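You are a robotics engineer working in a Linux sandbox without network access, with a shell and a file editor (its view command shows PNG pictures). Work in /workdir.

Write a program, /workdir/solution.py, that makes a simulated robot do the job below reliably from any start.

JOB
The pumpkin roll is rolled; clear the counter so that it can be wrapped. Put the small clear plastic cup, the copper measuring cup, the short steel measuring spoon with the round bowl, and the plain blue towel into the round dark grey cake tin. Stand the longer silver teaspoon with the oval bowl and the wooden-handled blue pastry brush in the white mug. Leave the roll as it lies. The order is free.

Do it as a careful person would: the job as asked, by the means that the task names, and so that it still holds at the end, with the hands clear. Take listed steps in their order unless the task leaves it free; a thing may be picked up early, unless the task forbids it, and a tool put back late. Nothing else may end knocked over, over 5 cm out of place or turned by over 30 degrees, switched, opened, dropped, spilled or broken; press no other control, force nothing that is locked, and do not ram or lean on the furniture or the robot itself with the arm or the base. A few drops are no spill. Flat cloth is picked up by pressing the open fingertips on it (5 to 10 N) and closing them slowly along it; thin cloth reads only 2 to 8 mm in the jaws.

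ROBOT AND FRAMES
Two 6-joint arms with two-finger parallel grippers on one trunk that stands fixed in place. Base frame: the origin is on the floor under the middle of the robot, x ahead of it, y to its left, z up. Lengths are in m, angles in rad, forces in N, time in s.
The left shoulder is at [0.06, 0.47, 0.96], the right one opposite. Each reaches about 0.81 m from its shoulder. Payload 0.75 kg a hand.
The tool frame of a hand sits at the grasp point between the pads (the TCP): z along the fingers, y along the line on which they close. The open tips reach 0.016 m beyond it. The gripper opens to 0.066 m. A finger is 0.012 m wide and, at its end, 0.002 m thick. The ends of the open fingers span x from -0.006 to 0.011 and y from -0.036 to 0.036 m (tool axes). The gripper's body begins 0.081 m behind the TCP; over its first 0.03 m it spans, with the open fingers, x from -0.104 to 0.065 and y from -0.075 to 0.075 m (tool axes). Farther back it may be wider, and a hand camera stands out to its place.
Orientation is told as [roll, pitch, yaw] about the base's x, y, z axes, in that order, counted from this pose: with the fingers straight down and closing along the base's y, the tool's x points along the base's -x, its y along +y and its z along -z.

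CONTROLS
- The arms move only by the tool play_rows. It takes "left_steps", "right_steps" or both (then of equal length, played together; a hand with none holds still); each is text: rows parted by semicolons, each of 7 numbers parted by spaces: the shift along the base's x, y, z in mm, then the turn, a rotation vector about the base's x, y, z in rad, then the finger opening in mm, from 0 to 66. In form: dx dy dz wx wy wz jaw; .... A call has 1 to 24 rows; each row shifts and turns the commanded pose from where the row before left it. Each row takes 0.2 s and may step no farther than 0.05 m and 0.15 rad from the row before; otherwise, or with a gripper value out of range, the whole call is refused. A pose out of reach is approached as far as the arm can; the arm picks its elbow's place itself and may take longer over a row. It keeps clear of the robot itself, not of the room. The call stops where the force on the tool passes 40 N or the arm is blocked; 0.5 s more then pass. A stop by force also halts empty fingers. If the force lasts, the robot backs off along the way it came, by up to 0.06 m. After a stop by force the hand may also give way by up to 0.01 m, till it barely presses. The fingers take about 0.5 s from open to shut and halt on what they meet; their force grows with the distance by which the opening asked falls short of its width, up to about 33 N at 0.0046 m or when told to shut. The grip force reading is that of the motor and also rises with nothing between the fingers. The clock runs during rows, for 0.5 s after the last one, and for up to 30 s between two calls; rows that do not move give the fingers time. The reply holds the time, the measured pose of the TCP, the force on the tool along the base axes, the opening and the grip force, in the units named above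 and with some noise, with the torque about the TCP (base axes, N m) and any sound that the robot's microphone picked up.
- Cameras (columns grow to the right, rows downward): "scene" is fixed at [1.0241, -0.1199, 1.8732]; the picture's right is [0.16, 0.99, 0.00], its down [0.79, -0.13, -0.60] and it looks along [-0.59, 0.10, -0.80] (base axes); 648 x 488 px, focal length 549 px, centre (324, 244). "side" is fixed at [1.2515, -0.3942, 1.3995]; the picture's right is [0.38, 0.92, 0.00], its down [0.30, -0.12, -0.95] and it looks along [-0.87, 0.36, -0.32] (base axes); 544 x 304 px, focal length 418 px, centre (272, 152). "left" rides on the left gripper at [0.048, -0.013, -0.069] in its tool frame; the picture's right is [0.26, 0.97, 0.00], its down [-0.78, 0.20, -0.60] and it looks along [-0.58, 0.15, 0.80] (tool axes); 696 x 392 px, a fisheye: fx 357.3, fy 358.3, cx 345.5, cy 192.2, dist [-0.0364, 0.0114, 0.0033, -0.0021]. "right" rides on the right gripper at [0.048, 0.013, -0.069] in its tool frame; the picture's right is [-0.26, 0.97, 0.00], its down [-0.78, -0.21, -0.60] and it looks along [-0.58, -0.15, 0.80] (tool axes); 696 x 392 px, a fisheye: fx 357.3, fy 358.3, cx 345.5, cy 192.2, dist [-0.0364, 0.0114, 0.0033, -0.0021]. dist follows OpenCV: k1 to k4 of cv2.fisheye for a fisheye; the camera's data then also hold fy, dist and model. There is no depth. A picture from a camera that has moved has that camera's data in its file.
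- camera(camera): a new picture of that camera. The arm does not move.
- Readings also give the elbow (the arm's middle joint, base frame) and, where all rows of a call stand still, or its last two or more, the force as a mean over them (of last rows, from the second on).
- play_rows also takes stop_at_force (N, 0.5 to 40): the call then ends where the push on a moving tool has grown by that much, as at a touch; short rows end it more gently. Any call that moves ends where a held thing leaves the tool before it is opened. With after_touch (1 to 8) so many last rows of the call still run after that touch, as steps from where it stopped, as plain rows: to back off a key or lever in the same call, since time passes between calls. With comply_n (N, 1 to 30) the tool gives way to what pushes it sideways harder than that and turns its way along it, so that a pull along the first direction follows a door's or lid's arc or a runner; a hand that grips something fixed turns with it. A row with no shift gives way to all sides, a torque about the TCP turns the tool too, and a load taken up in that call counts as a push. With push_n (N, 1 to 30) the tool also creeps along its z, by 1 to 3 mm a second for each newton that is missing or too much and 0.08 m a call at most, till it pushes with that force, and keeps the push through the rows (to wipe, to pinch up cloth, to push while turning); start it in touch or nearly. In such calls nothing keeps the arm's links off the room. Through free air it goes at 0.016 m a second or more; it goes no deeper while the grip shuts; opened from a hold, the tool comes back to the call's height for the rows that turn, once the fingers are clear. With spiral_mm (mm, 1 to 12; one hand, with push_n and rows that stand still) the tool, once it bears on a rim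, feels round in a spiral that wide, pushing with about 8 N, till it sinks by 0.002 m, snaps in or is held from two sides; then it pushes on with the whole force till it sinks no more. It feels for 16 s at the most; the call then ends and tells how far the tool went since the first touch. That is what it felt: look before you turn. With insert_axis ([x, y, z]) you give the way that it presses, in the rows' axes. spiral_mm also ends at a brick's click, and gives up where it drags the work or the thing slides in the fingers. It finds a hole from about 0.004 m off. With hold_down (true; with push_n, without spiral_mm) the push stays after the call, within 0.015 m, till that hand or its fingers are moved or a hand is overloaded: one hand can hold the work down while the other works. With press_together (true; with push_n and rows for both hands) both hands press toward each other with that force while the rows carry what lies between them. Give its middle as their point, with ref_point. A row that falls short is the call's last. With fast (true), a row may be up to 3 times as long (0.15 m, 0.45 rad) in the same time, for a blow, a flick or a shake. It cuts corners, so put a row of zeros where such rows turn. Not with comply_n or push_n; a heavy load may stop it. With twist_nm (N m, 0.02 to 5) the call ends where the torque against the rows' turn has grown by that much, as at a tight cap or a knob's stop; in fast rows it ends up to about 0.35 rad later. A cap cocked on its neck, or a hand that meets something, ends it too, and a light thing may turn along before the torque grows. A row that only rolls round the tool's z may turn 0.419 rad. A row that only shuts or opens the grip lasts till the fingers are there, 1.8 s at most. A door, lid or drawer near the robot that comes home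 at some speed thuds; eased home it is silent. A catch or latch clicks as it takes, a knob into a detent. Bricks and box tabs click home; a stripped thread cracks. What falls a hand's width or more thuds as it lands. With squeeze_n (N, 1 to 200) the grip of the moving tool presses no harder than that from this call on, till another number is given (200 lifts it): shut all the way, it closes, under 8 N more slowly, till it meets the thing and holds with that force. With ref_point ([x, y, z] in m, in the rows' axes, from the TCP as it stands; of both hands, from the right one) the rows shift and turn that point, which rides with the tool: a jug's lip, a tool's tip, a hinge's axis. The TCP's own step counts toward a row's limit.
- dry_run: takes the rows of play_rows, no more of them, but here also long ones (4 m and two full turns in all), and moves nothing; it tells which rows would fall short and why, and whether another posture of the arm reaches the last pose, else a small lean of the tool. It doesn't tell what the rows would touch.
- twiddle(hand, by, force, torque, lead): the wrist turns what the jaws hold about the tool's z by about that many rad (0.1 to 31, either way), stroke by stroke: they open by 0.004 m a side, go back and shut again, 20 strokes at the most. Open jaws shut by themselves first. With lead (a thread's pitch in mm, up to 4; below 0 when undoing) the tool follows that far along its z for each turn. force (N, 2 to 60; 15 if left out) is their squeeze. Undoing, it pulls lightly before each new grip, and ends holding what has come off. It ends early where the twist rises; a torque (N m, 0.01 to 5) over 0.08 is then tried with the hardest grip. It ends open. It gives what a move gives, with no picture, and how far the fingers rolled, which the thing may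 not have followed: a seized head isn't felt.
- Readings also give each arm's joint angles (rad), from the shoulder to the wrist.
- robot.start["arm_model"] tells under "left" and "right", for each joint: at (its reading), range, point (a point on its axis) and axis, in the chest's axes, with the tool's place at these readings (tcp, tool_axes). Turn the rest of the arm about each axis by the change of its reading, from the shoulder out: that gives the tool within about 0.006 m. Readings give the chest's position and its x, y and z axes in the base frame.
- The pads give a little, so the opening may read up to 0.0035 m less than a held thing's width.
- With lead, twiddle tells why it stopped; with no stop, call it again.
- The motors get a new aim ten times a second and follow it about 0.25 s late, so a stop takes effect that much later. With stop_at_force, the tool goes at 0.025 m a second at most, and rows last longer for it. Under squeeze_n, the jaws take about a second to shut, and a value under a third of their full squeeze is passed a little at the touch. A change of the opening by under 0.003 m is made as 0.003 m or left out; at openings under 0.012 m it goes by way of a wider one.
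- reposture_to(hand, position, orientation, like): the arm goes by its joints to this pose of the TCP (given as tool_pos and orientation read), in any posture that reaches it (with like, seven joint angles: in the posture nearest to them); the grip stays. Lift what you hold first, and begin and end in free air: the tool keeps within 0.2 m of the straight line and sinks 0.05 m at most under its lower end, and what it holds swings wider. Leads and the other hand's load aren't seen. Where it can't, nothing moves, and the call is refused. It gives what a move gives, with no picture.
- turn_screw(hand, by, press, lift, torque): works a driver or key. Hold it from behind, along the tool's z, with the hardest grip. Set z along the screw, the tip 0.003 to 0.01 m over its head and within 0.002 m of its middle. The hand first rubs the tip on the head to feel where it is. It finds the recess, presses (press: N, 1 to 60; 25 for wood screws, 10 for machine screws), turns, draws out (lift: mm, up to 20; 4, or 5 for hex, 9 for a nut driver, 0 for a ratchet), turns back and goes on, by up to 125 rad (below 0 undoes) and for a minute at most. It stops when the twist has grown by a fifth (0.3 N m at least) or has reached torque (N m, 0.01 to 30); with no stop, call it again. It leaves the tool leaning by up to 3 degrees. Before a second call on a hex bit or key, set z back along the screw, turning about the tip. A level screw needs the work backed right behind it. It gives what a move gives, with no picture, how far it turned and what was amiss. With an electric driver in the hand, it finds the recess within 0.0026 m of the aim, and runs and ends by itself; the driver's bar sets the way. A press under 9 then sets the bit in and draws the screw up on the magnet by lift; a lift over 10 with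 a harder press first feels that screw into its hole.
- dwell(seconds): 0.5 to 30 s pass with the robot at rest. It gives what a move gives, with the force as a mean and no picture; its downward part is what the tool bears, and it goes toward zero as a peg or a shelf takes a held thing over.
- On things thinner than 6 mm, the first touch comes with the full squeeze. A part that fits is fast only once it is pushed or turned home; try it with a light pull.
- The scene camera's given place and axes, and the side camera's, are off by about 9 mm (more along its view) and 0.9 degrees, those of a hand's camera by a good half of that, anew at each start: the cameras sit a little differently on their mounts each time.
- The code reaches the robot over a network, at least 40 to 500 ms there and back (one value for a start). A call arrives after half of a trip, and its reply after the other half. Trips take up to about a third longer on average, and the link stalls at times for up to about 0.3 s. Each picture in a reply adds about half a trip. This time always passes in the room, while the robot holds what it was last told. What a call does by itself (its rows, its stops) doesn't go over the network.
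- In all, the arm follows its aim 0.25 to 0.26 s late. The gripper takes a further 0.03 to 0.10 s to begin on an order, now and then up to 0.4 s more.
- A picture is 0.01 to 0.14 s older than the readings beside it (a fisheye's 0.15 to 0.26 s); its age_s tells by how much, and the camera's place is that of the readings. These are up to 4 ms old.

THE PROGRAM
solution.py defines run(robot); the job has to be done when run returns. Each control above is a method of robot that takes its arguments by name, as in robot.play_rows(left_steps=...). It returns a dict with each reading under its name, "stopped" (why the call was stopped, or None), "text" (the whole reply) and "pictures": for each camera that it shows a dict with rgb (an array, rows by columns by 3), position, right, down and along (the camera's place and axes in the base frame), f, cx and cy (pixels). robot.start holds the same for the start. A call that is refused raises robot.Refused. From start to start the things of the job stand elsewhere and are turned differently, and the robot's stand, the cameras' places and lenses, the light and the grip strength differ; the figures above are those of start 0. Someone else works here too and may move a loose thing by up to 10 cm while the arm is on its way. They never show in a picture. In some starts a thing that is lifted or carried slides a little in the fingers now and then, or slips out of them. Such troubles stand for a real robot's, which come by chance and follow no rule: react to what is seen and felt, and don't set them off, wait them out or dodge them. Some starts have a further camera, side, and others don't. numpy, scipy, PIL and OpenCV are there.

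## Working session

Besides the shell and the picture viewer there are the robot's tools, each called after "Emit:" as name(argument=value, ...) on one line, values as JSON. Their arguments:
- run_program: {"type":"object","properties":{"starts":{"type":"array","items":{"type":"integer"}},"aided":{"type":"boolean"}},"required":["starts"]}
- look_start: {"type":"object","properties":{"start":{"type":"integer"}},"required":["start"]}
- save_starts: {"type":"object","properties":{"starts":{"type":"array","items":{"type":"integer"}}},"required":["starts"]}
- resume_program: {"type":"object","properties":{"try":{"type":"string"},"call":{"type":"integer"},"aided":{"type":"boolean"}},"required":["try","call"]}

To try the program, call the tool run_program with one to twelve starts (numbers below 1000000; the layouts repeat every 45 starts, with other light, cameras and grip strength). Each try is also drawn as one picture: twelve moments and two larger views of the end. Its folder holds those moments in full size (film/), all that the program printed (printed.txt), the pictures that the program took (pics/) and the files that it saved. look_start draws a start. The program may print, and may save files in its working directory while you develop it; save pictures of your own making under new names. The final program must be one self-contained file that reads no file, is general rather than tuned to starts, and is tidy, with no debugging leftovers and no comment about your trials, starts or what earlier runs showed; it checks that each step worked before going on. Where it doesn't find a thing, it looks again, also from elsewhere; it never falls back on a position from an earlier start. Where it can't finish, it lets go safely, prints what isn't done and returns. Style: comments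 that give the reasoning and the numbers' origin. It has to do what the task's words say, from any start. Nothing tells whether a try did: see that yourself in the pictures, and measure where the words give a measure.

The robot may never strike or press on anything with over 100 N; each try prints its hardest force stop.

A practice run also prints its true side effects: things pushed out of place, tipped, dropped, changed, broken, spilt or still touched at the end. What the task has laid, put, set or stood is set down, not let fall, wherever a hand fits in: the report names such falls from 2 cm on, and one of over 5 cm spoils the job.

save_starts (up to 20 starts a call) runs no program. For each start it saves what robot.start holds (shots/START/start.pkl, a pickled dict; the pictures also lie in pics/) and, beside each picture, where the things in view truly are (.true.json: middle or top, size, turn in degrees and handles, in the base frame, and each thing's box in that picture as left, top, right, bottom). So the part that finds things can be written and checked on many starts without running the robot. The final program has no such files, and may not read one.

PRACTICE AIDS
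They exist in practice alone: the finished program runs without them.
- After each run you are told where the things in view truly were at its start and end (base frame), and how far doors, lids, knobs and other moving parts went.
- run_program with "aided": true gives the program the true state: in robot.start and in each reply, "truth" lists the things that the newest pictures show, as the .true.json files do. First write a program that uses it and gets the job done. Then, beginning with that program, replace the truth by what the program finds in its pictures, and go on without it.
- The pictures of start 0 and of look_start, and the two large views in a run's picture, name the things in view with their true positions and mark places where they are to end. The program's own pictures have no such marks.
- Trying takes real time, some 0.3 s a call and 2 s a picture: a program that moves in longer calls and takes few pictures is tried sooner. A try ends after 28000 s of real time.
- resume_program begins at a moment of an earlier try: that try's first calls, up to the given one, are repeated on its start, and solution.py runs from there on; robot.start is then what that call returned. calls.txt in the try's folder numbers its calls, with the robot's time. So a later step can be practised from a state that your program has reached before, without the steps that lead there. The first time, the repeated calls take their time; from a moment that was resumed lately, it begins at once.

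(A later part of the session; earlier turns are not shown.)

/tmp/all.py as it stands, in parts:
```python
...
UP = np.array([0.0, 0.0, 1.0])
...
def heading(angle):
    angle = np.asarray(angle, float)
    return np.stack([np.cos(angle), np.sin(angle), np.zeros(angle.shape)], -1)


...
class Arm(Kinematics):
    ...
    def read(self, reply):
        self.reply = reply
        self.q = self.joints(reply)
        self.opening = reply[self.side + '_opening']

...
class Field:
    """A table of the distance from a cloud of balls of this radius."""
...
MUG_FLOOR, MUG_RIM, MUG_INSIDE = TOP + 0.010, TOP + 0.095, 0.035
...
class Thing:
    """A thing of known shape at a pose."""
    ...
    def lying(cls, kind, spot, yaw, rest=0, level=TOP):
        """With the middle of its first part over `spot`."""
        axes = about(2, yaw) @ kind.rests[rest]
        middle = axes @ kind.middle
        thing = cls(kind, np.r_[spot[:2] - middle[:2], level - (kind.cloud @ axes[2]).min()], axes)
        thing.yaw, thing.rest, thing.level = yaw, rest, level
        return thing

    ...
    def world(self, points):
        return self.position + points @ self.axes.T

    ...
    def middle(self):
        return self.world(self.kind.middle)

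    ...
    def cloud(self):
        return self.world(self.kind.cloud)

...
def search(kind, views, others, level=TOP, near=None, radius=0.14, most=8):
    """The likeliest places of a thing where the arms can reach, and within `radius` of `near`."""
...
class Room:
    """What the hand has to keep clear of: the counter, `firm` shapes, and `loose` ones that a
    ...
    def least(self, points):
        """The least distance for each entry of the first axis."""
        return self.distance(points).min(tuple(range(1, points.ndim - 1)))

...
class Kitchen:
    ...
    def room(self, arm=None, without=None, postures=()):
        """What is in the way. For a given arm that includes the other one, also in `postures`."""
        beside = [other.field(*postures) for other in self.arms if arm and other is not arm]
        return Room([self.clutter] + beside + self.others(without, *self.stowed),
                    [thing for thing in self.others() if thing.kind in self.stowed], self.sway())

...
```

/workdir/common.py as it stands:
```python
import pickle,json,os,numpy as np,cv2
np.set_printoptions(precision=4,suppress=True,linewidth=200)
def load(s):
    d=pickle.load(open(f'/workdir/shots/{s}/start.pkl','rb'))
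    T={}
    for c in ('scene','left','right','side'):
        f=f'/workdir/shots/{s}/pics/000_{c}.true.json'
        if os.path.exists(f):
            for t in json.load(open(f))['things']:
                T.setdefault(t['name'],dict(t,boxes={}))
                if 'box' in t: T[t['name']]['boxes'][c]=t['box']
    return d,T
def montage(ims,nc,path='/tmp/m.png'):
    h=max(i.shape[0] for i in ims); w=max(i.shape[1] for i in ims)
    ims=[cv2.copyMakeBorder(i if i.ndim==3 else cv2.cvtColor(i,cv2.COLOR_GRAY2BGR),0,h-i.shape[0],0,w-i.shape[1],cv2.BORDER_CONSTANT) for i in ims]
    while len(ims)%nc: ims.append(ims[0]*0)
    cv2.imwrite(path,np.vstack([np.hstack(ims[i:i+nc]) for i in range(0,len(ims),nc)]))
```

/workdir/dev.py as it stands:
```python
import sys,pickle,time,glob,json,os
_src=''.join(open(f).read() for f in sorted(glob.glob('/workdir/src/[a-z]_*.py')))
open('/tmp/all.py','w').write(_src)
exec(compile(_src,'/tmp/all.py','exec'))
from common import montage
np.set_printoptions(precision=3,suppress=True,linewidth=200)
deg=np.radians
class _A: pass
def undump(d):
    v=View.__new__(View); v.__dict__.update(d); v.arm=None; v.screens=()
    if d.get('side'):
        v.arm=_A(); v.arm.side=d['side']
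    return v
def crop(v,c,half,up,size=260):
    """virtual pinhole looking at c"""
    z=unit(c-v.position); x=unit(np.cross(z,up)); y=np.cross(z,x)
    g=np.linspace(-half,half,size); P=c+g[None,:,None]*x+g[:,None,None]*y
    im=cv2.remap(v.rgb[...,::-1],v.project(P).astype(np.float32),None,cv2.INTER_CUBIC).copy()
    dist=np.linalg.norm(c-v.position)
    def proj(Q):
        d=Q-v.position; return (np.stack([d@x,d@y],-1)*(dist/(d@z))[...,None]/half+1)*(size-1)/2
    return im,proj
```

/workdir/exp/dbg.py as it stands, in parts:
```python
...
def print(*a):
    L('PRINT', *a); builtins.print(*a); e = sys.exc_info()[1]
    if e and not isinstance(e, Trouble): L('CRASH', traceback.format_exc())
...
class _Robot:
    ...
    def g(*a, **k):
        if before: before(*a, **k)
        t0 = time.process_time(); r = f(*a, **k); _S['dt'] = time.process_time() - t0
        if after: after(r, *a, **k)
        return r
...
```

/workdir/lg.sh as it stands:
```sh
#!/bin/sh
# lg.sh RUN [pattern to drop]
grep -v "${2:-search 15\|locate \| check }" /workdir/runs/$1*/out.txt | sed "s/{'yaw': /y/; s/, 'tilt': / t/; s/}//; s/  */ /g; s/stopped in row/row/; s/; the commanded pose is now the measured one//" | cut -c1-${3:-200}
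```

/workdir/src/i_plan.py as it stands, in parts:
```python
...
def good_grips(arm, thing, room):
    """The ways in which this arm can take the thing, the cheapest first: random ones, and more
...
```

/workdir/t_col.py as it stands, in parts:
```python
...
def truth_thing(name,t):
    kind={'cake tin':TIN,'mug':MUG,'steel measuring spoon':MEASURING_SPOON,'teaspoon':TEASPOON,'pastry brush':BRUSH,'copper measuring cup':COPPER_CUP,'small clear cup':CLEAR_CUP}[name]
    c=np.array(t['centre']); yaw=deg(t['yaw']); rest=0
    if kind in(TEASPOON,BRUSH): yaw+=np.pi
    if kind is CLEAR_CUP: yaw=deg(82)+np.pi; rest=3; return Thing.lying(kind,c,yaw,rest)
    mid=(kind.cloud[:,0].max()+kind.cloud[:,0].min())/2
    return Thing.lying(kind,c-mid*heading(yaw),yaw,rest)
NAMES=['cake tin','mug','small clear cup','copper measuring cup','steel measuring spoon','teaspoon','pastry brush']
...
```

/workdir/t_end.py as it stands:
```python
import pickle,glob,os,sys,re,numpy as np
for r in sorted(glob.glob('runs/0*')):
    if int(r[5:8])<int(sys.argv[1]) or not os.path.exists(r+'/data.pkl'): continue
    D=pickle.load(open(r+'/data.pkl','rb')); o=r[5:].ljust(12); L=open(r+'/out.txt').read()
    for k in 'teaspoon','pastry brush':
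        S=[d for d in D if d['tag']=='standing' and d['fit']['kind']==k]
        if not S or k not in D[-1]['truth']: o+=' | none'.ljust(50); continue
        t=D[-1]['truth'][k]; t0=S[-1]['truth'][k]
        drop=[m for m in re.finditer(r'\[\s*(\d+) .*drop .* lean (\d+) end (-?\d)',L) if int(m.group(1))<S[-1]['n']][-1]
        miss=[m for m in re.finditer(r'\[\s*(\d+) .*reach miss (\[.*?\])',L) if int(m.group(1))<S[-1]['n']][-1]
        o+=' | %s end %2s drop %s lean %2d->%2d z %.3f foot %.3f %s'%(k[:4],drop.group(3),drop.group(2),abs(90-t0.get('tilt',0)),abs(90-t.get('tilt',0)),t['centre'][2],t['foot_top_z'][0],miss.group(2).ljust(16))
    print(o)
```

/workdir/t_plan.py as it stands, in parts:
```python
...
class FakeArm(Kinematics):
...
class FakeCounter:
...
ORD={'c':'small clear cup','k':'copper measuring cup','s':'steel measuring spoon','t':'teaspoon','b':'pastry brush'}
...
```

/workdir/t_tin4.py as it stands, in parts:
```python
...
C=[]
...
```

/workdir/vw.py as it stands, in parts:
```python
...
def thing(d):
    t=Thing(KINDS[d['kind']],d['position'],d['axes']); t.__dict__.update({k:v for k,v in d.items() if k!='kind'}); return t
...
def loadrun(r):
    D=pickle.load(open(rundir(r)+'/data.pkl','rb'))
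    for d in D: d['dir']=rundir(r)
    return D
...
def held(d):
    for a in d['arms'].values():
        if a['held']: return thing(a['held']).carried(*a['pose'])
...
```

```bash
cd /workdir && cat > t_mc.py <<'E'
from t_plan import *
arms=[FakeArm('left'),FakeArm('right')]; R=np.random.default_rng(int(sys.argv[1])); res={k:[] for k in ORD}
for s in map(int,sys.argv[2:]):
    d,T=load(s); W={n:truth_thing(n,T[n]) for n in NAMES}; C=FakeCounter(T); F=Field(C.cloud,.008); o='%2d'%s
    dd=np.array(T['cake tin']['centre'])-(.505,.3,0)
    for key in 'ckstb':
        th=W.pop(ORD[key]); room=Room([*W.values(),F]); o+=' | '+key
        for rep in range(3):
            for _ in range(200):
                t=Thing.lying(th.kind,th.middle+heading(R.uniform(0,7))*R.uniform(.04,.1),th.yaw+R.uniform(-.3,.3),th.rest)
                p=t.cloud-dd
                if room.least(t.cloud[None])[0]>.008 and (p[:,0]>np.interp(p[:,1],[-.15,0.0],[.52,.345])-.01).all(): break
            c=min([g.cost[0] for a in arms for g in [good_grips(a,t,room)] if len(g)],default=99); res[key].append(c)
            o+=' %2.0f'%c+('' if c<99 else '(%.2f %.2f)'%tuple(t.middle[:2]))
    print(o,flush=True)
print({k:(np.mean(np.array(v)>=99).round(2),np.mean(np.array(v)>=10).round(2)) for k,v in res.items()})
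E
(python t_mc.py 0 $(seq 0 19) > /tmp/a.txt & python t_mc.py 1 $(seq 20 39) > /tmp/b.txt; wait); cat /tmp/a.txt /tmp/b.txt
```

```text
 0 | c  4  6  7 | k  3  3  3 | s  1  1  1 | t  1  1  0 | b  1  1  0
 1 | c  4  7 17 | k  3  3  3 | s  1  0  1 | t  1  0  0 | b  1  1  1
 2 | c 25 10  7 | k  3  4  7 | s  1  1 99(0.61 0.03) | t  0  1  1 | b  1  1  1
 3 | c  3  3  6 | k  2  2  3 | s  1  1  0 | t  0  0  0 | b  0  0  1
 4 | c 12  3 99(0.50 0.19) | k  2  2  2 | s  0  0  0 | t  1  0  0 | b  0  0  0
 5 | c  3  8  3 | k  2  7  3 | s  0  0  1 | t  1  1  0 | b  1  0  1
 6 | c  6 99(0.66 0.06) 25 | k  4  4 99(0.70 -0.03) | s  1  1  1 | t  1  1  1 | b  1  0  0
 7 | c  4 99(0.62 0.04)  2 | k  2  3  3 | s  0  1  0 | t  1  1  2 | b  0  0  1
 8 | c  2  3  3 | k  2  2  2 | s  0  0  0 | t  0  0  0 | b  0  1  1
 9 | c 99(0.57 0.15)  3  4 | k  4  3  3 | s  1  1  1 | t  1  2  1 | b  1  1  0
10 | c  5 12  8 | k 99(0.72 0.05)  5  2 | s  1  4  2 | t  0  1  1 | b  2  1  1
11 | c  4 18 99(0.66 0.15) | k  2  3  2 | s  1  0  1 | t  0  0  0 | b  0  1  1
12 | c  4  3  5 | k  3  6  3 | s  1  1  1 | t  0  0  0 | b  0  1  0
13 | c 15  6 17 | k 99(0.70 -0.00)  4 99(0.69 0.02) | s  1  2  2 | t  1  1  0 | b  1  1  1
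14 | c  4  3  5 | k  2  2  5 | s  1  1  1 | t  0  0  0 | b  0  0  0
15 | c  5 11  2 | k  2  2  4 | s  1  1  0 | t  3  1  0 | b  0  0  0
16 | c  5  5  5 | k  2  4 99(0.68 -0.01) | s  1  2  1 | t  0  1  0 | b  1  1  0
17 | c  3  4  3 | k  3  3  2 | s  2  1  1 | t  2  0  0 | b  1  1  1
18 | c  3  4  6 | k  2  3  2 | s  1  0  2 | t  0  0  1 | b  1  1  1
19 | c  6  3  7 | k  2  2  3 | s  1  1  1 | t  0  0  0 | b  3  0  0
{'c': (np.float64(0.08), np.float64(0.25)), 'k': (np.float64(0.08), np.float64(0.08)), 's': (np.float64(0.02), np.float64(0.02)), 't': (np.float64(0.0), np.float64(0.0)), 'b': (np.float64(0.0), np.float64(0.0))}
20 | c  4  3  7 | k  2  2  3 | s  1  1  1 | t  0  1  0 | b  1  0  1
21 | c 99(0.78 -0.03) 99(0.72 0.07) 99(0.75 0.07) | k 99(0.74 -0.10) 99(0.79 -0.05) 99(0.66 0.02) | s  2  1  6 | t  2  1  2 | b  2  1  1
22 | c 23 99(0.73 0.05) 99(0.73 0.12) | k 99(0.71 -0.03) 99(0.72 0.03)  3 | s  2  6 99(0.63 0.09) | t  1  2  1 | b  1  2  1
23 | c  6  3  4 | k  2  3  2 | s  0  0  0 | t  1  0  0 | b  0  0  0
24 | c  5  4  4 | k  1  3  3 | s  1  1  1 | t  1  1  1 | b  0  1  0
25 | c  1  4  2 | k  2  3  2 | s  1  1  1 | t  1  1  0 | b  0  0  1
26 | c 99(0.67 0.12) 29  9 | k  3  4 99(0.64 -0.04) | s  1  2  0 | t  0  1  0 | b  0  0  1
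27 | c  3 99(0.62 0.14)  8 | k  2  2  2 | s  0  0  0 | t  0  0  0 | b  0  0  0
28 | c  6 13  8 | k  3  4  3 | s  2  1  1 | t  1  0  0 | b  0  1  0
29 | c 12 11 99(0.68 -0.01) | k  3  7  6 | s  1  2  2 | t  1  1  1 | b  0  1  0
30 | c  4 26 10 | k  6  3  2 | s  0  1  1 | t  1  0  0 | b  1  1  0
31 | c  4  6  4 | k  3  6  3 | s  1  0  1 | t  1  0  0 | b  1  1  1
32 | c  6  4  4 | k  2  3  2 | s  1  1  0 | t  0  0  0 | b  0  1  1
33 | c  4  1  1 | k  2  3  2 | s  1  1  1 | t  1  0  0 | b  1  0  0
34 | c  3  6  9 | k 99(0.72 0.01)  5  6 | s  3  1  2 | t  1  0  2 | b  1  1  1
35 | c  3 21  9 | k  7  6  4 | s  2  1  1 | t  1  1  0 | b  1  0  0
36 | c  6  7 11 | k 10  3  7 | s  2  1  1 | t  1  1  2 | b  1  1  1
37 | c  7  5  4 | k  3  3  6 | s  1  1  1 | t  1  1  1 | b  1  1  1
38 | c  6  3  6 | k  2  3  3 | s  1  1  1 | t  0  1  0 | b  0  0  1
39 | c 12  2  4 | k  3  2  3 | s  1  0  1 | t  0  3  7 | b  1  1  0
{'c': (np.float64(0.13), np.float64(0.28)), 'k': (np.float64(0.12), np.float64(0.12)), 's': (np.float64(0.02), np.float64(0.02)), 't': (np.float64(0.0), np.float64(0.0)), 'b': (np.float64(0.0), np.float64(0.0))}
```

```bash
cd /workdir && for s in 12 29 30 27 18; do echo "--- $s"; ./lg.sh 026_start$s 'search \| check \|locate \|shut \|lifted \|let go' 175 | awk '/stow teaspoon/{p=1} /=== audit/{p=0} p' | grep -v "=== \|relay" ; done; python t_end.py 26
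```

```text
--- 12
[153 303s] direct inf None 1s
[162 328s] reach miss [-0.4 -1.8 1.2] turn [-0.5 0. -0.1] F [ 4.1 -8. 13.2]
[168 340s] reach miss [ 0.4 -0.1 0.4] turn [-0.1 -0.1 0. ] F [ 3.4 -2.5 5.5]
[177 354s] direct 3.8 ('right', 'tilt 33 roll 0 cost 1.1 open 27', 'x 0.100', 'drop', 'tilt 60 roll 14 cost 2.7 open 31') 1s
[185 373s] reach miss [0.1 1. 2. ] turn [ 0.4 -0.3 0.1] F [ -9.5 -16.3 1.7]
[187 377s] drop tilt 61 roll 12 cost 2.4 open 31 [ 649.6 -126.8 1046.3] lean 13 end 1
[192 388s] drop tilt 61 roll 12 cost 2.3 open 31 [ 650.1 -126.9 1046.3] lean 13 end 1
[196 393s] in hand teaspoon [ 662.4 -101.5 1045.5] sc 0.37 seen 1.03 shift [ 0. -0. 0.] turn [ 0. 0. -0.] TRUE@196 [ 655. -111. 1091.] y83.0 t94 0s
[198 398s] reach miss [ 0.5 -1.1 0.5] turn [ 0.2 -0. -0.2] F [1.5 0.2 3.5]
[204 406s] standing teaspoon [657.9 -88. 941.8] sc 0.22 seen 0.88 az 275 foot -14 [ 658.3 -101.9 982. ] TRUE@204 [ 660. -113. 985.] y91.0 t92 1s
[212 421s] direct inf None 1s
[221 446s] reach miss [0.6 0. 0.6] turn [0.1 0.1 0.3] F [ 4.6 -5.6 8.7]
[227 458s] reach miss [-0.3 1.9 -1.3] turn [ 0.2 -0. -0.1] F [ 4.1 -3.2 6.4]
[236 470s] direct 5.5 ('right', 'tilt 33 roll 0 cost 1.1 open 38', 'x 0.110', 'drop', 'tilt 65 roll 7 cost 4.4 open 41') 3s
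[245 492s] reach miss [-0.4 -0.8 2.1] turn [ 0.1 0.1 -0.2] F [-16.1 -19.1 1.8]
[247 495s] drop tilt 63 roll 5 cost 4.2 open 41 [ 614.5 -109.7 1063.5] lean 8 end 1
[253 509s] drop tilt 63 roll 5 cost 4.2 open 41 [ 614.5 -109.7 1063.5] lean 8 end 1
[257 513s] in hand pastry brush [ 634.9 -92.8 1051.4] sc 0.44 seen 1.04 shift [ 0. -0. 0.] turn [-0. 0. -0.] TRUE@257 [ 624. -99. 1125.] y46.0 t97 0s
[259 519s] reach miss [ 0.4 -1.2 -0.7] turn [ 0.2 -0. 0. ] F [1.9 2.9 5.6]
[265 526s] standing pastry brush [633. -95.1 946.5] sc 0.40 seen 0.73 az 191 foot 12 [ 620.7 -97.9 1001.3] TRUE@265 [ 612. -97. 1018.] y14.0 t105 2s
--- 29
[141 264s] direct inf None 1s
[150 290s] reach miss [0.8 0. 6.6] turn [ 0.5 -0.6 0. ] F [1.5 3.2 6.6]
[157 304s] reach miss [-0.1 0.8 3.1] turn [-0. -0.4 -0.1] F [2.8 0.7 5.7]
[166 316s] direct 1.3 ('right', 'tilt 7 roll 0 cost 0.4 open 27', 'x 0.080', 'drop', 'tilt 73 roll -2 cost 0.9 open 31') 1s
[173 328s] reach miss [1.1 0.6 2.2] turn [-0. -0.2 -0. ] F [5.1 2.6 9.9]
[175 331s] drop tilt 74 roll 0 cost 0.8 open 31 [ 648.7 -215. 1031.1] lean 8 end 1
[177 336s] drop tilt 74 roll 0 cost 0.8 open 31 [ 650.7 -216. 1031.1] lean 8 end 1
[179 339s] in hand teaspoon [ 650.1 -217.2 1046.5] sc 0.30 seen 0.29 shift [ 0. -0. 0.] turn [-0. 0. 0.] TRUE@179 [ 653. -213. 1094.] y-123.0 t81 0s
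[181 343s] reach miss [-0.3 0.8 0.7] turn [-0.1 -0.4 0.1] F [ 1.8 -0.9 6.2]
[185 347s] standing teaspoon [ 629.6 -230.1 939.5] sc 0.26 seen 0.25 az 42 foot -22 [ 646.8 -215.2 975.6] TRUE@185 [ 658. -203. 983.] y-120.0 t73 1s
[193 362s] direct 16.2 ('right', 'tilt 15 roll 0 cost 0.5 open 38', 'x 0.110', 'drop', 'tilt 92 roll 8 cost 15.7 open 41') 2s
[203 395s] reach miss [0.5 1.3 1.6] turn [0. 0.1 0.2] F [ 6. 7.9 13.9]
[210 410s] reach miss [0.7 0.1 0.3] turn [ 0.3 -0.3 0.2] F [-10. -10.1 2.5]
[219 424s] direct 7.8 ('right', 'tilt 12 roll 0 cost 0.6 open 38', 'x 0.095', 'drop', 'tilt 75 roll 10 cost 7.2 open 41') 3s
[227 445s] reach miss [0.1 1.1 1.1] turn [ 0.1 -0.1 0.2] F [ 9.5 12.3 13.7]
[229 448s] drop tilt 75 roll 11 cost 7.0 open 41 [ 637.8 -245.1 1048.6] lean 11 end 1
[232 456s] drop tilt 74 roll 13 cost 6.9 open 41 [ 636.1 -247.2 1047.7] lean 13 end 1
[234 458s] in hand pastry brush [ 653.1 -232.1 1050.3] sc 0.39 seen 0.38 shift [-0. -0. -0.] turn [-0. 0. 0.] TRUE@234 [ 646. -247. 1122.] y62.0 t87 0s
[236 462s] reach miss [ 0.4 0.8 -1.2] turn [-0. 0.1 0.1] F [2.8 2.9 6.5]
[240 467s] standing pastry brush [ 651.7 -233.7 946.2] sc 0.25 seen 0.33 az 237 foot -6 [ 644. -245.1 1000.8] TRUE@240 [ 638. -253. 1020.] y50.0 t90 1s
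--- 30
[140 318s] direct inf None 1s
[150 346s] reach miss [-0.8 0.1 0.9] turn [0.1 0.4 0. ] F [ 4.2 -4.4 13.3]
[157 363s] reach miss [-0.3 -1.1 1.3] turn [ 0.2 0.1 -0.3] F [ 1.9 -3.1 5.9]
[166 380s] direct 7.0 ('right', 'tilt 40 roll 0 cost 1.6 open 27', 'x 0.100', 'drop', 'tilt 61 roll 15 cost 5.3 open 31') 1s
[174 401s] reach miss [ 0.4 -0.4 2.4] turn [-0.1 -0.4 0.2] F [-18. -24.4 -1.8]
[176 404s] drop tilt 61 roll 11 cost 4.6 open 31 [ 629.9 -79.8 1040. ] lean 16 end 1
[182 420s] drop tilt 62 roll 12 cost 4.6 open 31 [ 628.9 -78.1 1039.5] lean 17 end 1
[186 426s] in hand teaspoon [ 662.2 -68.7 1037.5] sc 0.43 seen 0.90 shift [-3.7 0. -1.9] turn [-0. -3.4 0. ] TRUE@186 [ 645. -66. 1084.] y4.0 t102 0s
[188 432s] reach miss [-0.5 0.5 -3.3] turn [-0.4 -0. 0.4] F [5.2 1.7 6.8]
[194 439s] standing teaspoon [647. -89.8 942.6] sc 0.26 seen 0.48 az 200 foot 12 [639. -92.6 984.3] TRUE@194 [642. -84. 981.] y33.0 t117 1s
[202 458s] direct inf None 0s
[212 487s] reach miss [1.1 0.1 2.7] turn [-0.2 -0.1 -0. ] F [ 1.6 -3.2 5.7]
[219 504s] reach miss [ 0.7 -0.3 0.7] turn [-0. -0.2 -0. ] F [0.9 1.3 4.1]
[228 519s] direct 7.4 ('right', 'tilt 37 roll 0 cost 1.2 open 38', 'x 0.150', 'drop', 'tilt 65 roll -5 cost 6.3 open 41') 2s
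[237 544s] reach miss [ 0.7 -2.8 2.2] turn [-0.4 -0.1 -0.1] F [-17.7 -21.5 2.9]
[239 548s] drop tilt 64 roll -6 cost 6.0 open 41 [ 625.7 -113.5 1096.8] lean 13 end 1
[246 564s] drop tilt 64 roll -6 cost 6.0 open 41 [ 625.7 -113.5 1096.8] lean 13 end 1
[250 570s] in hand pastry brush [ 656.8 -80.6 1045.3] sc 0.49 seen 1.21 shift [ 0. -0. 0.] turn [ 0. 0. -0.] TRUE@250 [ 643. -92. 1117.] y55.0 t101 0s
[252 577s] reach miss [-2.1 -2.6 30. ] turn [ 2. -2.7 -0.2] F [ 2.2 2.6 18.9]
[258 585s] standing pastry brush [694.6 -82.5 941.8] sc 0.23 seen 0.53 az 197 foot -34 [661.9 -93.2 986.2] TRUE@258 [ 629. -107. 1022.] y39.0 t133 2s
--- 27
[142 323s] direct 3.2 ('left', 'tilt 5 roll 0 cost 1.7 open 27', 'x 0.100', 'drop', 'tilt 88 roll 3 cost 1.6 open 31') 1s
[150 346s] reach miss [-0.1 -0.5 0.8] turn [-0.2 -0. 0.2] F [ 2.7 -3.1 10.3]
[152 349s] drop tilt 87 roll 2 cost 1.4 open 31 [ 577.6 -6.4 1050.1] lean 8 end 1
[158 364s] drop tilt 87 roll 2 cost 1.4 open 31 [ 577.6 -6.4 1050.1] lean 8 end 1
[162 370s] in hand teaspoon [ 581.3 -5.5 1060.2] sc 0.38 seen 0.64 shift [-11.9 -0. 2.5] turn [-0. 0.9 0. ] TRUE@162 [ 584. -12. 1101.] y91.0 t84 0s
[162 370s] drop tilt 87 roll 0 cost 1.9 open 31 [ 581.4 -3. 1038.3] lean 9 end 1
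[166 375s] in hand teaspoon [ 582.8 -2.2 1051.9] sc 0.27 seen 0.67 shift [-0. -0. -0.] turn [-0. 0. -0.] TRUE@166 [ 586. -8. 1089.] y105.0 t83 0s
[168 382s] reach miss [ 0. 0.5 -2. ] turn [ 0.2 0.2 -0.1] F [-6.8 3.1 4.4]
[174 389s] standing teaspoon [587.1 8.3 940.6] sc 0.40 seen 0.38 az 191 foot -14 [568.3 4.4 978.6] TRUE@174 [590. -18. 983.] y109.0 t73 1s
[182 410s] direct 11.6 ('left', 'tilt 5 roll 0 cost 0.6 open 38', 'x 0.080', 'drop', 'tilt 90 roll 0 cost 11.0 open 41') 3s
[192 440s] reach miss [ 0.6 0.4 -0. ] turn [ 0. -0.3 -0.2] F [ 10.6 -13.1 14.2]
[194 444s] drop tilt 90 roll -2 cost 10.3 open 41 [ 572.5 36.3 1028.8] lean 5 end 1
[200 461s] drop tilt 89 roll -4 cost 10.0 open 41 [ 567.4 34.8 1028.7] lean 6 end 1
[204 467s] in hand pastry brush [ 576.2 19.3 1049.9] sc 0.38 seen 0.86 shift [-0. 0. 0.] turn [ 0. 0. -0.] TRUE@204 [ 572. 22. 1124.] y-36.0 t94 0s
[206 473s] reach miss [ 0.4 -0.8 -1.2] turn [0.1 0.1 0.1] F [-1.2 0.5 4. ]
[212 480s] standing pastry brush [581.4 23.6 945.8] sc 0.38 seen 0.54 az 94 foot 6 [580.4 39.1 999.9] TRUE@212 [ 580. 40. 1017.] y-89.0 t107 3s
--- 18
[141 273s] direct 24.5 ('right', 'tilt 17 roll 0 cost 8.2 open 27', 'x 0.080', 'drop', 'tilt 88 roll 7 cost 16.3 open 31') 2s
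[150 299s] reach miss [0.6 0. 2.9] turn [-0.4 -0.5 0.3] F [ 4.2 -5. 6.7]
[156 309s] reach miss [-0.7 0.8 -0.4] turn [-0. 0.2 -0.1] F [ 3.1 -5.8 6.4]
[165 322s] direct 1.2 ('right', 'tilt 32 roll 0 cost 0.7 open 27', 'x 0.080', 'drop', 'tilt 50 roll 0 cost 0.5 open 31') 1s
[173 339s] reach miss [-0.9 1. 0.5] turn [0.6 0.1 0.1] F [3.9 4. 9.9]
[175 342s] drop tilt 49 roll 0 cost 0.4 open 31 [ 553.2 -251.2 1031. ] lean 8 end 1
[181 355s] drop tilt 49 roll 0 cost 0.4 open 31 [ 553.2 -251.2 1031. ] lean 8 end 1
[185 359s] in hand teaspoon [ 550.1 -252.5 1042.7] sc 0.18 seen 0.51 shift [ 0. 0. -0.] turn [ 0. 0. -0.] TRUE@185 [ 553. -246. 1090.] y-137.0 t82 0s
[187 364s] reach miss [-0.1 -0.4 -0.9] turn [-0.2 0. 0.1] F [1.7 1.5 6.1]
[193 370s] standing teaspoon [ 558.4 -247.4 942.2] sc 0.24 seen 0.40 az 45 foot 6 [ 566.3 -239.4 983.3] TRUE@193 [ 563. -240. 984.] y-139.0 t74 2s
[202 389s] direct 13.6 ('right', 'tilt 16 roll 0 cost 0.4 open 38', 'x 0.095', 'drop', 'tilt 92 roll -1 cost 13.2 open 41') 1s
[211 421s] reach miss [0.5 1.1 1.8] turn [0.3 0. 0.1] F [-0.2 -5.6 7.5]
[217 432s] reach miss [ 0.2 -1.4 0.2] turn [ 0. -0.2 -0.1] F [-17.4 21.4 -1.8]
[227 454s] direct 2.8 ('right', 'tilt 39 roll 0 cost 0.8 open 38', 'x 0.110', 'drop', 'tilt 56 roll -4 cost 2.0 open 41') 4s
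[235 474s] reach miss [0.6 1. 2.6] turn [ 0.4 -0.1 0.1] F [ 2.4 -0.8 7. ]
[237 478s] drop tilt 57 roll -1 cost 1.8 open 41 [ 520. -289.7 1058.9] lean 6 end 1
[240 487s] drop tilt 57 roll -1 cost 1.8 open 41 [ 523.2 -292. 1058.8] lean 6 end 1
[242 490s] in hand pastry brush [ 536.6 -268.8 1049.3] sc 0.18 seen 0.13 shift [ 0. -0. 0.] turn [-0. 0. 0.] TRUE@242 [ 533. -275. 1121.] y59.0 t97 0s
[244 494s] reach miss [ 0.9 -1.4 -0.8] turn [-0. 0.2 -0.1] F [ 2.7 -0.1 6.8]
[248 498s] standing pastry brush [ 540.4 -279. 946.5] sc 0.32 seen 0.03 az 223 foot 12 [ 531.4 -287.8 1001.3] TRUE@248 [ 527. -289. 1018.] y57.0 t106 1s
026_start0   | teas end  1 drop 14 lean 26->26 z 0.978 foot 0.912 [-0.4 -0.4 -0.9] | none                                           
026_start12  | teas end  1 drop 13 lean  2-> 2 z 0.985 foot 0.914 [ 0.5 -1.1  0.5] | past end  1 drop 8 lean 15->15 z 1.018 foot 0.917 [ 0.4 -1.2 -0.7]
026_start18  | teas end  1 drop 8 lean 16->16 z 0.984 foot 0.914 [-0.1 -0.4 -0.9] | past end  1 drop 6 lean 16->16 z 1.018 foot 0.917 [ 0.9 -1.4 -0.8]
026_start27  | teas end  1 drop 9 lean 17->16 z 0.983 foot 0.914 [ 0.   0.5 -2. ] | past end  1 drop 6 lean 17->17 z 1.017 foot 0.917 [ 0.4 -0.8 -1.2]
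026_start29  | teas end  1 drop 8 lean 17->18 z 0.982 foot 0.913 [-0.3  0.8  0.7] | past end  1 drop 13 lean  0-> 0 z 1.020 foot 0.917 [ 0.4  0.8 -1.2]
026_start30  | teas end  1 drop 17 lean 27->38 z 0.974 foot 0.914 [-0.5  0.5 -3.3] | past end  1 drop 13 lean 43->43 z 1.022 foot 0.943 [-2.1 -2.6 30. ]
```

```bash
cd /workdir && cat > t_fall.py <<'E'
from vw import *
np.set_printoptions(precision=0,suppress=True)
def true_axis(t):
    a,y=np.radians(t['tilt']),np.radians(t['yaw']); return -(np.cos(a)*-heading(y)-np.sin(a)*UP)*1  # see below
for r in sorted(glob.glob('runs/0*')):
    if int(r[5:8])<int(sys.argv[1]) or not os.path.exists(r+'/data.pkl'): continue
    D=loadrun(r[5:]); last=None
    for d in D:
        if d['tag']=='held': last=d
        if d['tag']=='standing' and last:
            k=d['fit']['kind']; mug=thing(d['things']['mug']); ax=mug.middle*(1,1,0); h=held(last); f=thing(d['fit'])
            if h.axes[2,0]<0: continue
            tm=d['truth']['mug']; tax=np.array(tm['centre'])-.0155*heading(np.radians(tm['yaw'])); tax[2]=0
            tr=d['truth'][k]; c=np.array(tr['centre'])-tax; a,y=np.radians(tr['tilt']),np.radians(tr['yaw']); u=np.cos(a)*heading(y)+np.sin(a)*UP
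            L=np.ptp(h.kind.span); tf=c-u*L/2; tt=tf+u*(MUG_RIM-tf[2])/u[2]
            def ft(t,dz=0):
                p=t.world(np.array([t.kind.span[0],0,.005]))-ax; u=t.axes[:,0]; return p[:2]*1000,(p+u*.083/u[2])[:2]*1000
            print('%-12s %s mugerr %s put foot %s top %s | true foot %s top %s z %.0f | fit foot %s top %s'%(r[5:],k[:4],((ax-tax)*1000)[:2],*ft(h),tf[:2]*1000,tt[:2]*1000,tf[2]*1000,*ft(f)))
E
python t_fall.py 17
```

```text
017_start2   teas mugerr [0. 3.] put foot [-2.  5.] top [-37.   4.] | true foot [21.  1.] top [-37.  -1.] z 919 | fit foot [ 1. -9.] top [-35.  -2.]
017_start6   teas mugerr [-6.  1.] put foot [ 6. -6.] top [ 25. -41.] | true foot [ 30. -33.] top [ 5. -1.] z 915 | fit foot [-24.   4.] top [ 17. -26.]
017_start7   teas mugerr [-6.  2.] put foot [4. 4.] top [35. 24.] | true foot [38. 26.] top [-3.  5.] z 916 | fit foot [8. 6.] top [33. 23.]
018_start10  teas mugerr [-2. -1.] put foot [-1. -1.] top [-18.  -3.] | true foot [9. 8.] top [-32.  -6.] z 919 | fit foot [3. 6.] top [-32.  -5.]
018_start19  teas mugerr [-5.  1.] put foot [7. 7.] top [34. 46.] | true foot [27. 41.] top [-4. -6.] z 916 | fit foot [-10. -20.] top [19. 21.]
018_start29  teas mugerr [3. 0.] put foot [5. 5.] top [32. 33.] | true foot [39. 35.] top [6. 1.] z 916 | fit foot [-19. -24.] top [ 8. 19.]
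019_start15  teas mugerr [ 6. -1.] put foot [ 6. -3.] top [51. -7.] | true foot [48. -1.] top [2. 1.] z 915 | fit foot [-26.  -3.] top [ 33. -11.]
019_start34  teas mugerr [5. 2.] put foot [-3.  0.] top [-42.  -4.] | true foot [25.  1.] top [-35.  -5.] z 919 | fit foot [-2. -8.] top [-38.  -7.]
019_start35  teas mugerr [-1.  2.] put foot [ 5. -8.] top [-22. -32.] | true foot [10. 10.] top [-28. -15.] z 917 | fit foot [ 9. 21.] top [-27. -16.]
019_start36  teas mugerr [4. 7.] put foot [-7.  2.] top [-45.  -2.] | true foot [-42.  14.] top [-7. 11.] z 915 | fit foot [ 6. -5.] top [-37.   8.]
020_start13  teas mugerr [2. 4.] put foot [-0. -5.] top [-29. -27.] | true foot [13.  4.] top [-33. -14.] z 918 | fit foot [20.  3.] top [-36. -18.]
020_start14  teas mugerr [ 3. -1.] put foot [-6. -5.] top [-36. -20.] | true foot [-27. -31.] top [ 1. -4.] z 914 | fit foot [12.  1.] top [-25. -25.]
020_start16  teas mugerr [4. 5.] put foot [-5.  1.] top [-13.  29.] | true foot [-3. 47.] top [-3.  5.] z 915 | fit foot [4. 2.] top [-9. 36.]
020_start17  teas mugerr [11.  3.] put foot [-4.  0.] top [-36.   4.] | true foot [-32.  19.] top [-8.  8.] z 913 | fit foot [ 41. -19.] top [-21.   3.]
020_start22  teas mugerr [-2. -1.] put foot [-6.  2.] top [-28.  26.] | true foot [-23.  38.] top [-5.  4.] z 915 | fit foot [  9. -10.] top [-12.  30.]
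020_start6   teas mugerr [-6.  2.] put foot [-8.  7.] top [-20.  49.] | true foot [-8. 48.] top [-3.  5.] z 915 | fit foot [-8.  2.] top [-6. 32.]
022_start11  teas mugerr [4. 2.] put foot [ 3. -7.] top [-12. -40.] | true foot [  3. -13.] top [  1. -18.] z 911 | fit foot [-6. 17.] top [ -4. -28.]
022_start11  past mugerr [4. 2.] put foot [ 7. 10.] top [-13.  16.] | true foot [25.  9.] top [-27.   2.] z 921 | fit foot [22.  5.] top [-28.  -3.]
022_start12  teas mugerr [ 5. -3.] put foot [-2. -6.] top [-22. -38.] | true foot [ -1. -28.] top [  2. -14.] z 911 | fit foot [-32.  -9.] top [21. -1.]
022_start3   teas mugerr [8. 4.] put foot [-7.  9.] top [-22.  29.] | true foot [1. 3.] top [-18.  28.] z 917 | fit foot [8. 7.] top [-14.  27.]
022_start4   teas mugerr [1. 0.] put foot [-7.  7.] top [-8. 23.] | true foot [29. 39.] top [ 5. 15.] z 916 | fit foot [-2. -6.] top [ 14. -32.]
022_start4   past mugerr [1. 0.] put foot [-5. 17.] top [-11.  21.] | true foot [4. 6.] top [-3. 19.] z 919 | fit foot [-8. -7.] top [ 4. 21.]
022_start5   teas mugerr [1. 4.] put foot [3. 3.] top [23. 32.] | true foot [25. 38.] top [-2.  1.] z 916 | fit foot [ -4. -19.] top [20. 27.]
022_start8   teas mugerr [-2. -5.] put foot [-9.  5.] top [-11.  42.] | true foot [-6.  2.] top [-9. 26.] z 913 | fit foot [23.  5.] top [-31.   7.]
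026_start0   teas mugerr [-1.  1.] put foot [-12.   8.] top [ 4. 24.] | true foot [ 46. -18.] top [7. 1.] z 915 | fit foot [-25.   5.] top [ 36. -13.]
026_start12  teas mugerr [ 5. -1.] put foot [12. -2.] top [ 11. -22.] | true foot [ 14. -17.] top [ 14. -20.] z 915 | fit foot [ 7. 14.] top [  9. -14.]
026_start12  past mugerr [ 5. -1.] put foot [-13.   5.] top [-21.  -5.] | true foot [-8.  3.] top [-31.  -3.] z 919 | fit foot [-13.   1.] top [-31.  -3.]
026_start18  teas mugerr [-1. -4.] put foot [3. 7.] top [11. 17.] | true foot [32. 30.] top [13. 14.] z 917 | fit foot [ 9. 10.] top [26. 28.]
026_start18  past mugerr [-1. -4.] put foot [-7. -4.] top [-11. -12.] | true foot [-3. -8.] top [-17. -28.] z 919 | fit foot [ -1. -13.] top [-14. -26.]
026_start27  teas mugerr [-4.  3.] put foot [ 5. -7.] top [  9. -19.] | true foot [ 16. -42.] top [  7. -16.] z 916 | fit foot [21.  3.] top [-22.  -6.]
026_start27  past mugerr [-4.  3.] put foot [2. 9.] top [-6. 15.] | true foot [-0.  5.] top [-1. 32.] z 919 | fit foot [6. 8.] top [ 4. 32.]
026_start29  teas mugerr [3. 0.] put foot [5. 5.] top [13. 16.] | true foot [28. 40.] top [14. 16.] z 916 | fit foot [-23. -13.] top [15. 22.]
026_start29  past mugerr [3. 0.] put foot [13. -2.] top [  4. -20.] | true foot [ -2. -28.] top [ -2. -28.] z 917 | fit foot [11. -3.] top [  0. -20.]
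026_start30  teas mugerr [ 7. -5.] put foot [ 1. 15.] top [-23.  14.] | true foot [6. 9.] top [-31. -15.] z 919 | fit foot [-18.  -8.] top [-36. -15.]
026_start30  past mugerr [ 7. -5.] put foot [-9.  4.] top [-20. -11.] | true foot [21. 13.] top [-21. -22.] z 947 | fit foot [40.  2.] top [-20. -17.]
```

```bash
cd /workdir && sed -i 's/u=np.cos(a)\*heading(y)+np.sin(a)\*UP/u=-abs(np.cos(a))*heading(y)+np.sin(a)*UP/' t_fall.py && python t_fall.py 17 | cut -c1-18,36-
```

```text
017_start2   teas t foot [-2.  5.] top [-37.   4.] | true foot [21.  1.] top [-37.  -1.] z 919 | fit foot [ 1. -9.] top [-35.  -2.]
017_start6   teas put foot [ 6. -6.] top [ 25. -41.] | true foot [-5. 12.] top [ 19. -19.] z 915 | fit foot [-24.   4.] top [ 17. -26.]
017_start7   teas put foot [4. 4.] top [35. 24.] | true foot [-19.  -3.] top [22. 18.] z 916 | fit foot [8. 6.] top [33. 23.]
018_start10  teas put foot [-1. -1.] top [-18.  -3.] | true foot [9. 8.] top [-32.  -6.] z 919 | fit foot [3. 6.] top [-32.  -5.]
018_start19  teas put foot [7. 7.] top [34. 46.] | true foot [-14. -21.] top [17. 25.] z 916 | fit foot [-10. -20.] top [19. 21.]
018_start29  teas t foot [5. 5.] top [32. 33.] | true foot [ -7. -13.] top [26. 21.] z 916 | fit foot [-19. -24.] top [ 8. 19.]
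019_start15  teas put foot [ 6. -3.] top [51. -7.] | true foot [-15.   2.] top [31. -0.] z 915 | fit foot [-26.  -3.] top [ 33. -11.]
019_start34  teas t foot [-3.  0.] top [-42.  -4.] | true foot [25.  1.] top [-35.  -5.] z 919 | fit foot [-2. -8.] top [-38.  -7.]
019_start35  teas put foot [ 5. -8.] top [-22. -32.] | true foot [10. 10.] top [-28. -15.] z 917 | fit foot [ 9. 21.] top [-27. -16.]
019_start36  teas t foot [-7.  2.] top [-45.  -2.] | true foot [8. 9.] top [-26.  12.] z 915 | fit foot [ 6. -5.] top [-37.   8.]
020_start13  teas t foot [-0. -5.] top [-29. -27.] | true foot [13.  4.] top [-33. -14.] z 918 | fit foot [20.  3.] top [-36. -18.]
020_start14  teas put foot [-6. -5.] top [-36. -20.] | true foot [13.  7.] top [-15. -20.] z 914 | fit foot [12.  1.] top [-25. -25.]
020_start16  teas t foot [-5.  1.] top [-13.  29.] | true foot [ -4. -12.] top [-3. 30.] z 915 | fit foot [4. 2.] top [-9. 36.]
020_start17  teas put foot [-4.  0.] top [-36.   4.] | true foot [3. 3.] top [-21.  14.] z 913 | fit foot [ 41. -19.] top [-21.   3.]
020_start22  teas put foot [-6.  2.] top [-28.  26.] | true foot [  2. -10.] top [-16.  24.] z 915 | fit foot [  9. -10.] top [-12.  30.]
020_start6   teas put foot [-8.  7.] top [-20.  49.] | true foot [ -1. -13.] top [-6. 31.] z 915 | fit foot [-8.  2.] top [-6. 32.]
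022_start11  teas t foot [ 3. -7.] top [-12. -40.] | true foot [  3. -13.] top [  1. -18.] z 911 | fit foot [-6. 17.] top [ -4. -28.]
022_start11  past t foot [ 7. 10.] top [-13.  16.] | true foot [25.  9.] top [-27.   2.] z 921 | fit foot [22.  5.] top [-28.  -3.]
022_start12  teas put foot [-2. -6.] top [-22. -38.] | true foot [ 4. -7.] top [  1. -21.] z 911 | fit foot [-32.  -9.] top [21. -1.]
022_start3   teas t foot [-7.  9.] top [-22.  29.] | true foot [1. 3.] top [-18.  28.] z 917 | fit foot [8. 7.] top [-14.  27.]
022_start4   teas t foot [-7.  7.] top [-8. 23.] | true foot [-6.  4.] top [18. 28.] z 916 | fit foot [-2. -6.] top [ 14. -32.]
022_start4   past t foot [-5. 17.] top [-11.  21.] | true foot [4. 6.] top [-3. 19.] z 919 | fit foot [-8. -7.] top [ 4. 21.]
022_start5   teas t foot [3. 3.] top [23. 32.] | true foot [-12. -13.] top [14. 24.] z 916 | fit foot [ -4. -19.] top [20. 27.]
022_start8   teas put foot [-9.  5.] top [-11.  42.] | true foot [-6.  2.] top [-9. 26.] z 913 | fit foot [23.  5.] top [-31.   7.]
026_start0   teas put foot [-12.   8.] top [ 4. 24.] | true foot [-9.  9.] top [ 31. -10.] z 915 | fit foot [-25.   5.] top [ 36. -13.]
026_start12  teas put foot [12. -2.] top [ 11. -22.] | true foot [ 14. -17.] top [ 14. -20.] z 915 | fit foot [ 7. 14.] top [  9. -14.]
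026_start12  past put foot [-13.   5.] top [-21.  -5.] | true foot [-8.  3.] top [-31.  -3.] z 919 | fit foot [-13.   1.] top [-31.  -3.]
026_start18  teas put foot [3. 7.] top [11. 17.] | true foot [2. 5.] top [22. 22.] z 917 | fit foot [ 9. 10.] top [26. 28.]
026_start18  past put foot [-7. -4.] top [-11. -12.] | true foot [-3. -8.] top [-17. -28.] z 919 | fit foot [ -1. -13.] top [-14. -26.]
026_start27  teas put foot [ 5. -7.] top [  9. -19.] | true foot [ 3. -3.] top [ 11. -29.] z 916 | fit foot [21.  3.] top [-22.  -6.]
026_start27  past put foot [2. 9.] top [-6. 15.] | true foot [-0.  5.] top [-1. 32.] z 919 | fit foot [6. 8.] top [ 4. 32.]
026_start29  teas t foot [5. 5.] top [13. 16.] | true foot [8. 4.] top [21. 28.] z 916 | fit foot [-23. -13.] top [15. 22.]
026_start29  past t foot [13. -2.] top [  4. -20.] | true foot [ -2. -28.] top [ -2. -28.] z 917 | fit foot [11. -3.] top [  0. -20.]
026_start30  teas put foot [ 1. 15.] top [-23.  14.] | true foot [6. 9.] top [-31. -15.] z 919 | fit foot [-18.  -8.] top [-36. -15.]
026_start30  past put foot [-9.  4.] top [-20. -11.] | true foot [21. 13.] top [-21. -22.] z 947 | fit foot [40.  2.] top [-20. -17.]
```

```bash
cd /workdir && python - <<'E'
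import glob,re,numpy as np
o=[]
for f in sorted(glob.glob('runs/0*/out.txt')):
    if int(f[5:8])<17: continue
    L=open(f).read().split('\n'); cur=''
    for i,l in enumerate(L):
        if '===' in l: cur=l.split('===')[1].strip()
        if 'reach miss' in l and 'let go' in L[i+1]:
            z=float(re.search(r'miss \[(.*?)\]',l).group(1).split()[2]); o.append((z,f[5:-8],cur))
o.sort(); print(len(o),o[:3],o[-10:])
E
```

```text
206 [(-3.9, '022_start8', 'stow teaspoon'), (-3.3, '020_start22', 'stow clear cup'), (-3.3, '026_start30', 'stow teaspoon')] [(2.5, '026_start30', 'stow measuring spoon'), (3.0, '020_start17', 'stow teaspoon'), (3.1, '026_start29', 'stow teaspoon'), (3.3, '018_start10', 'towel'), (3.5, '017_start6', 'stow teaspoon'), (3.8, '019_start36', 'stow pastry brush'), (4.3, '017_start6', 'stow teaspoon'), (6.3, '017_start9', 'stow pastry brush'), (6.7, '022_start12', 'stow pastry brush'), (30.0, '026_start30', 'stow pastry brush')]
```

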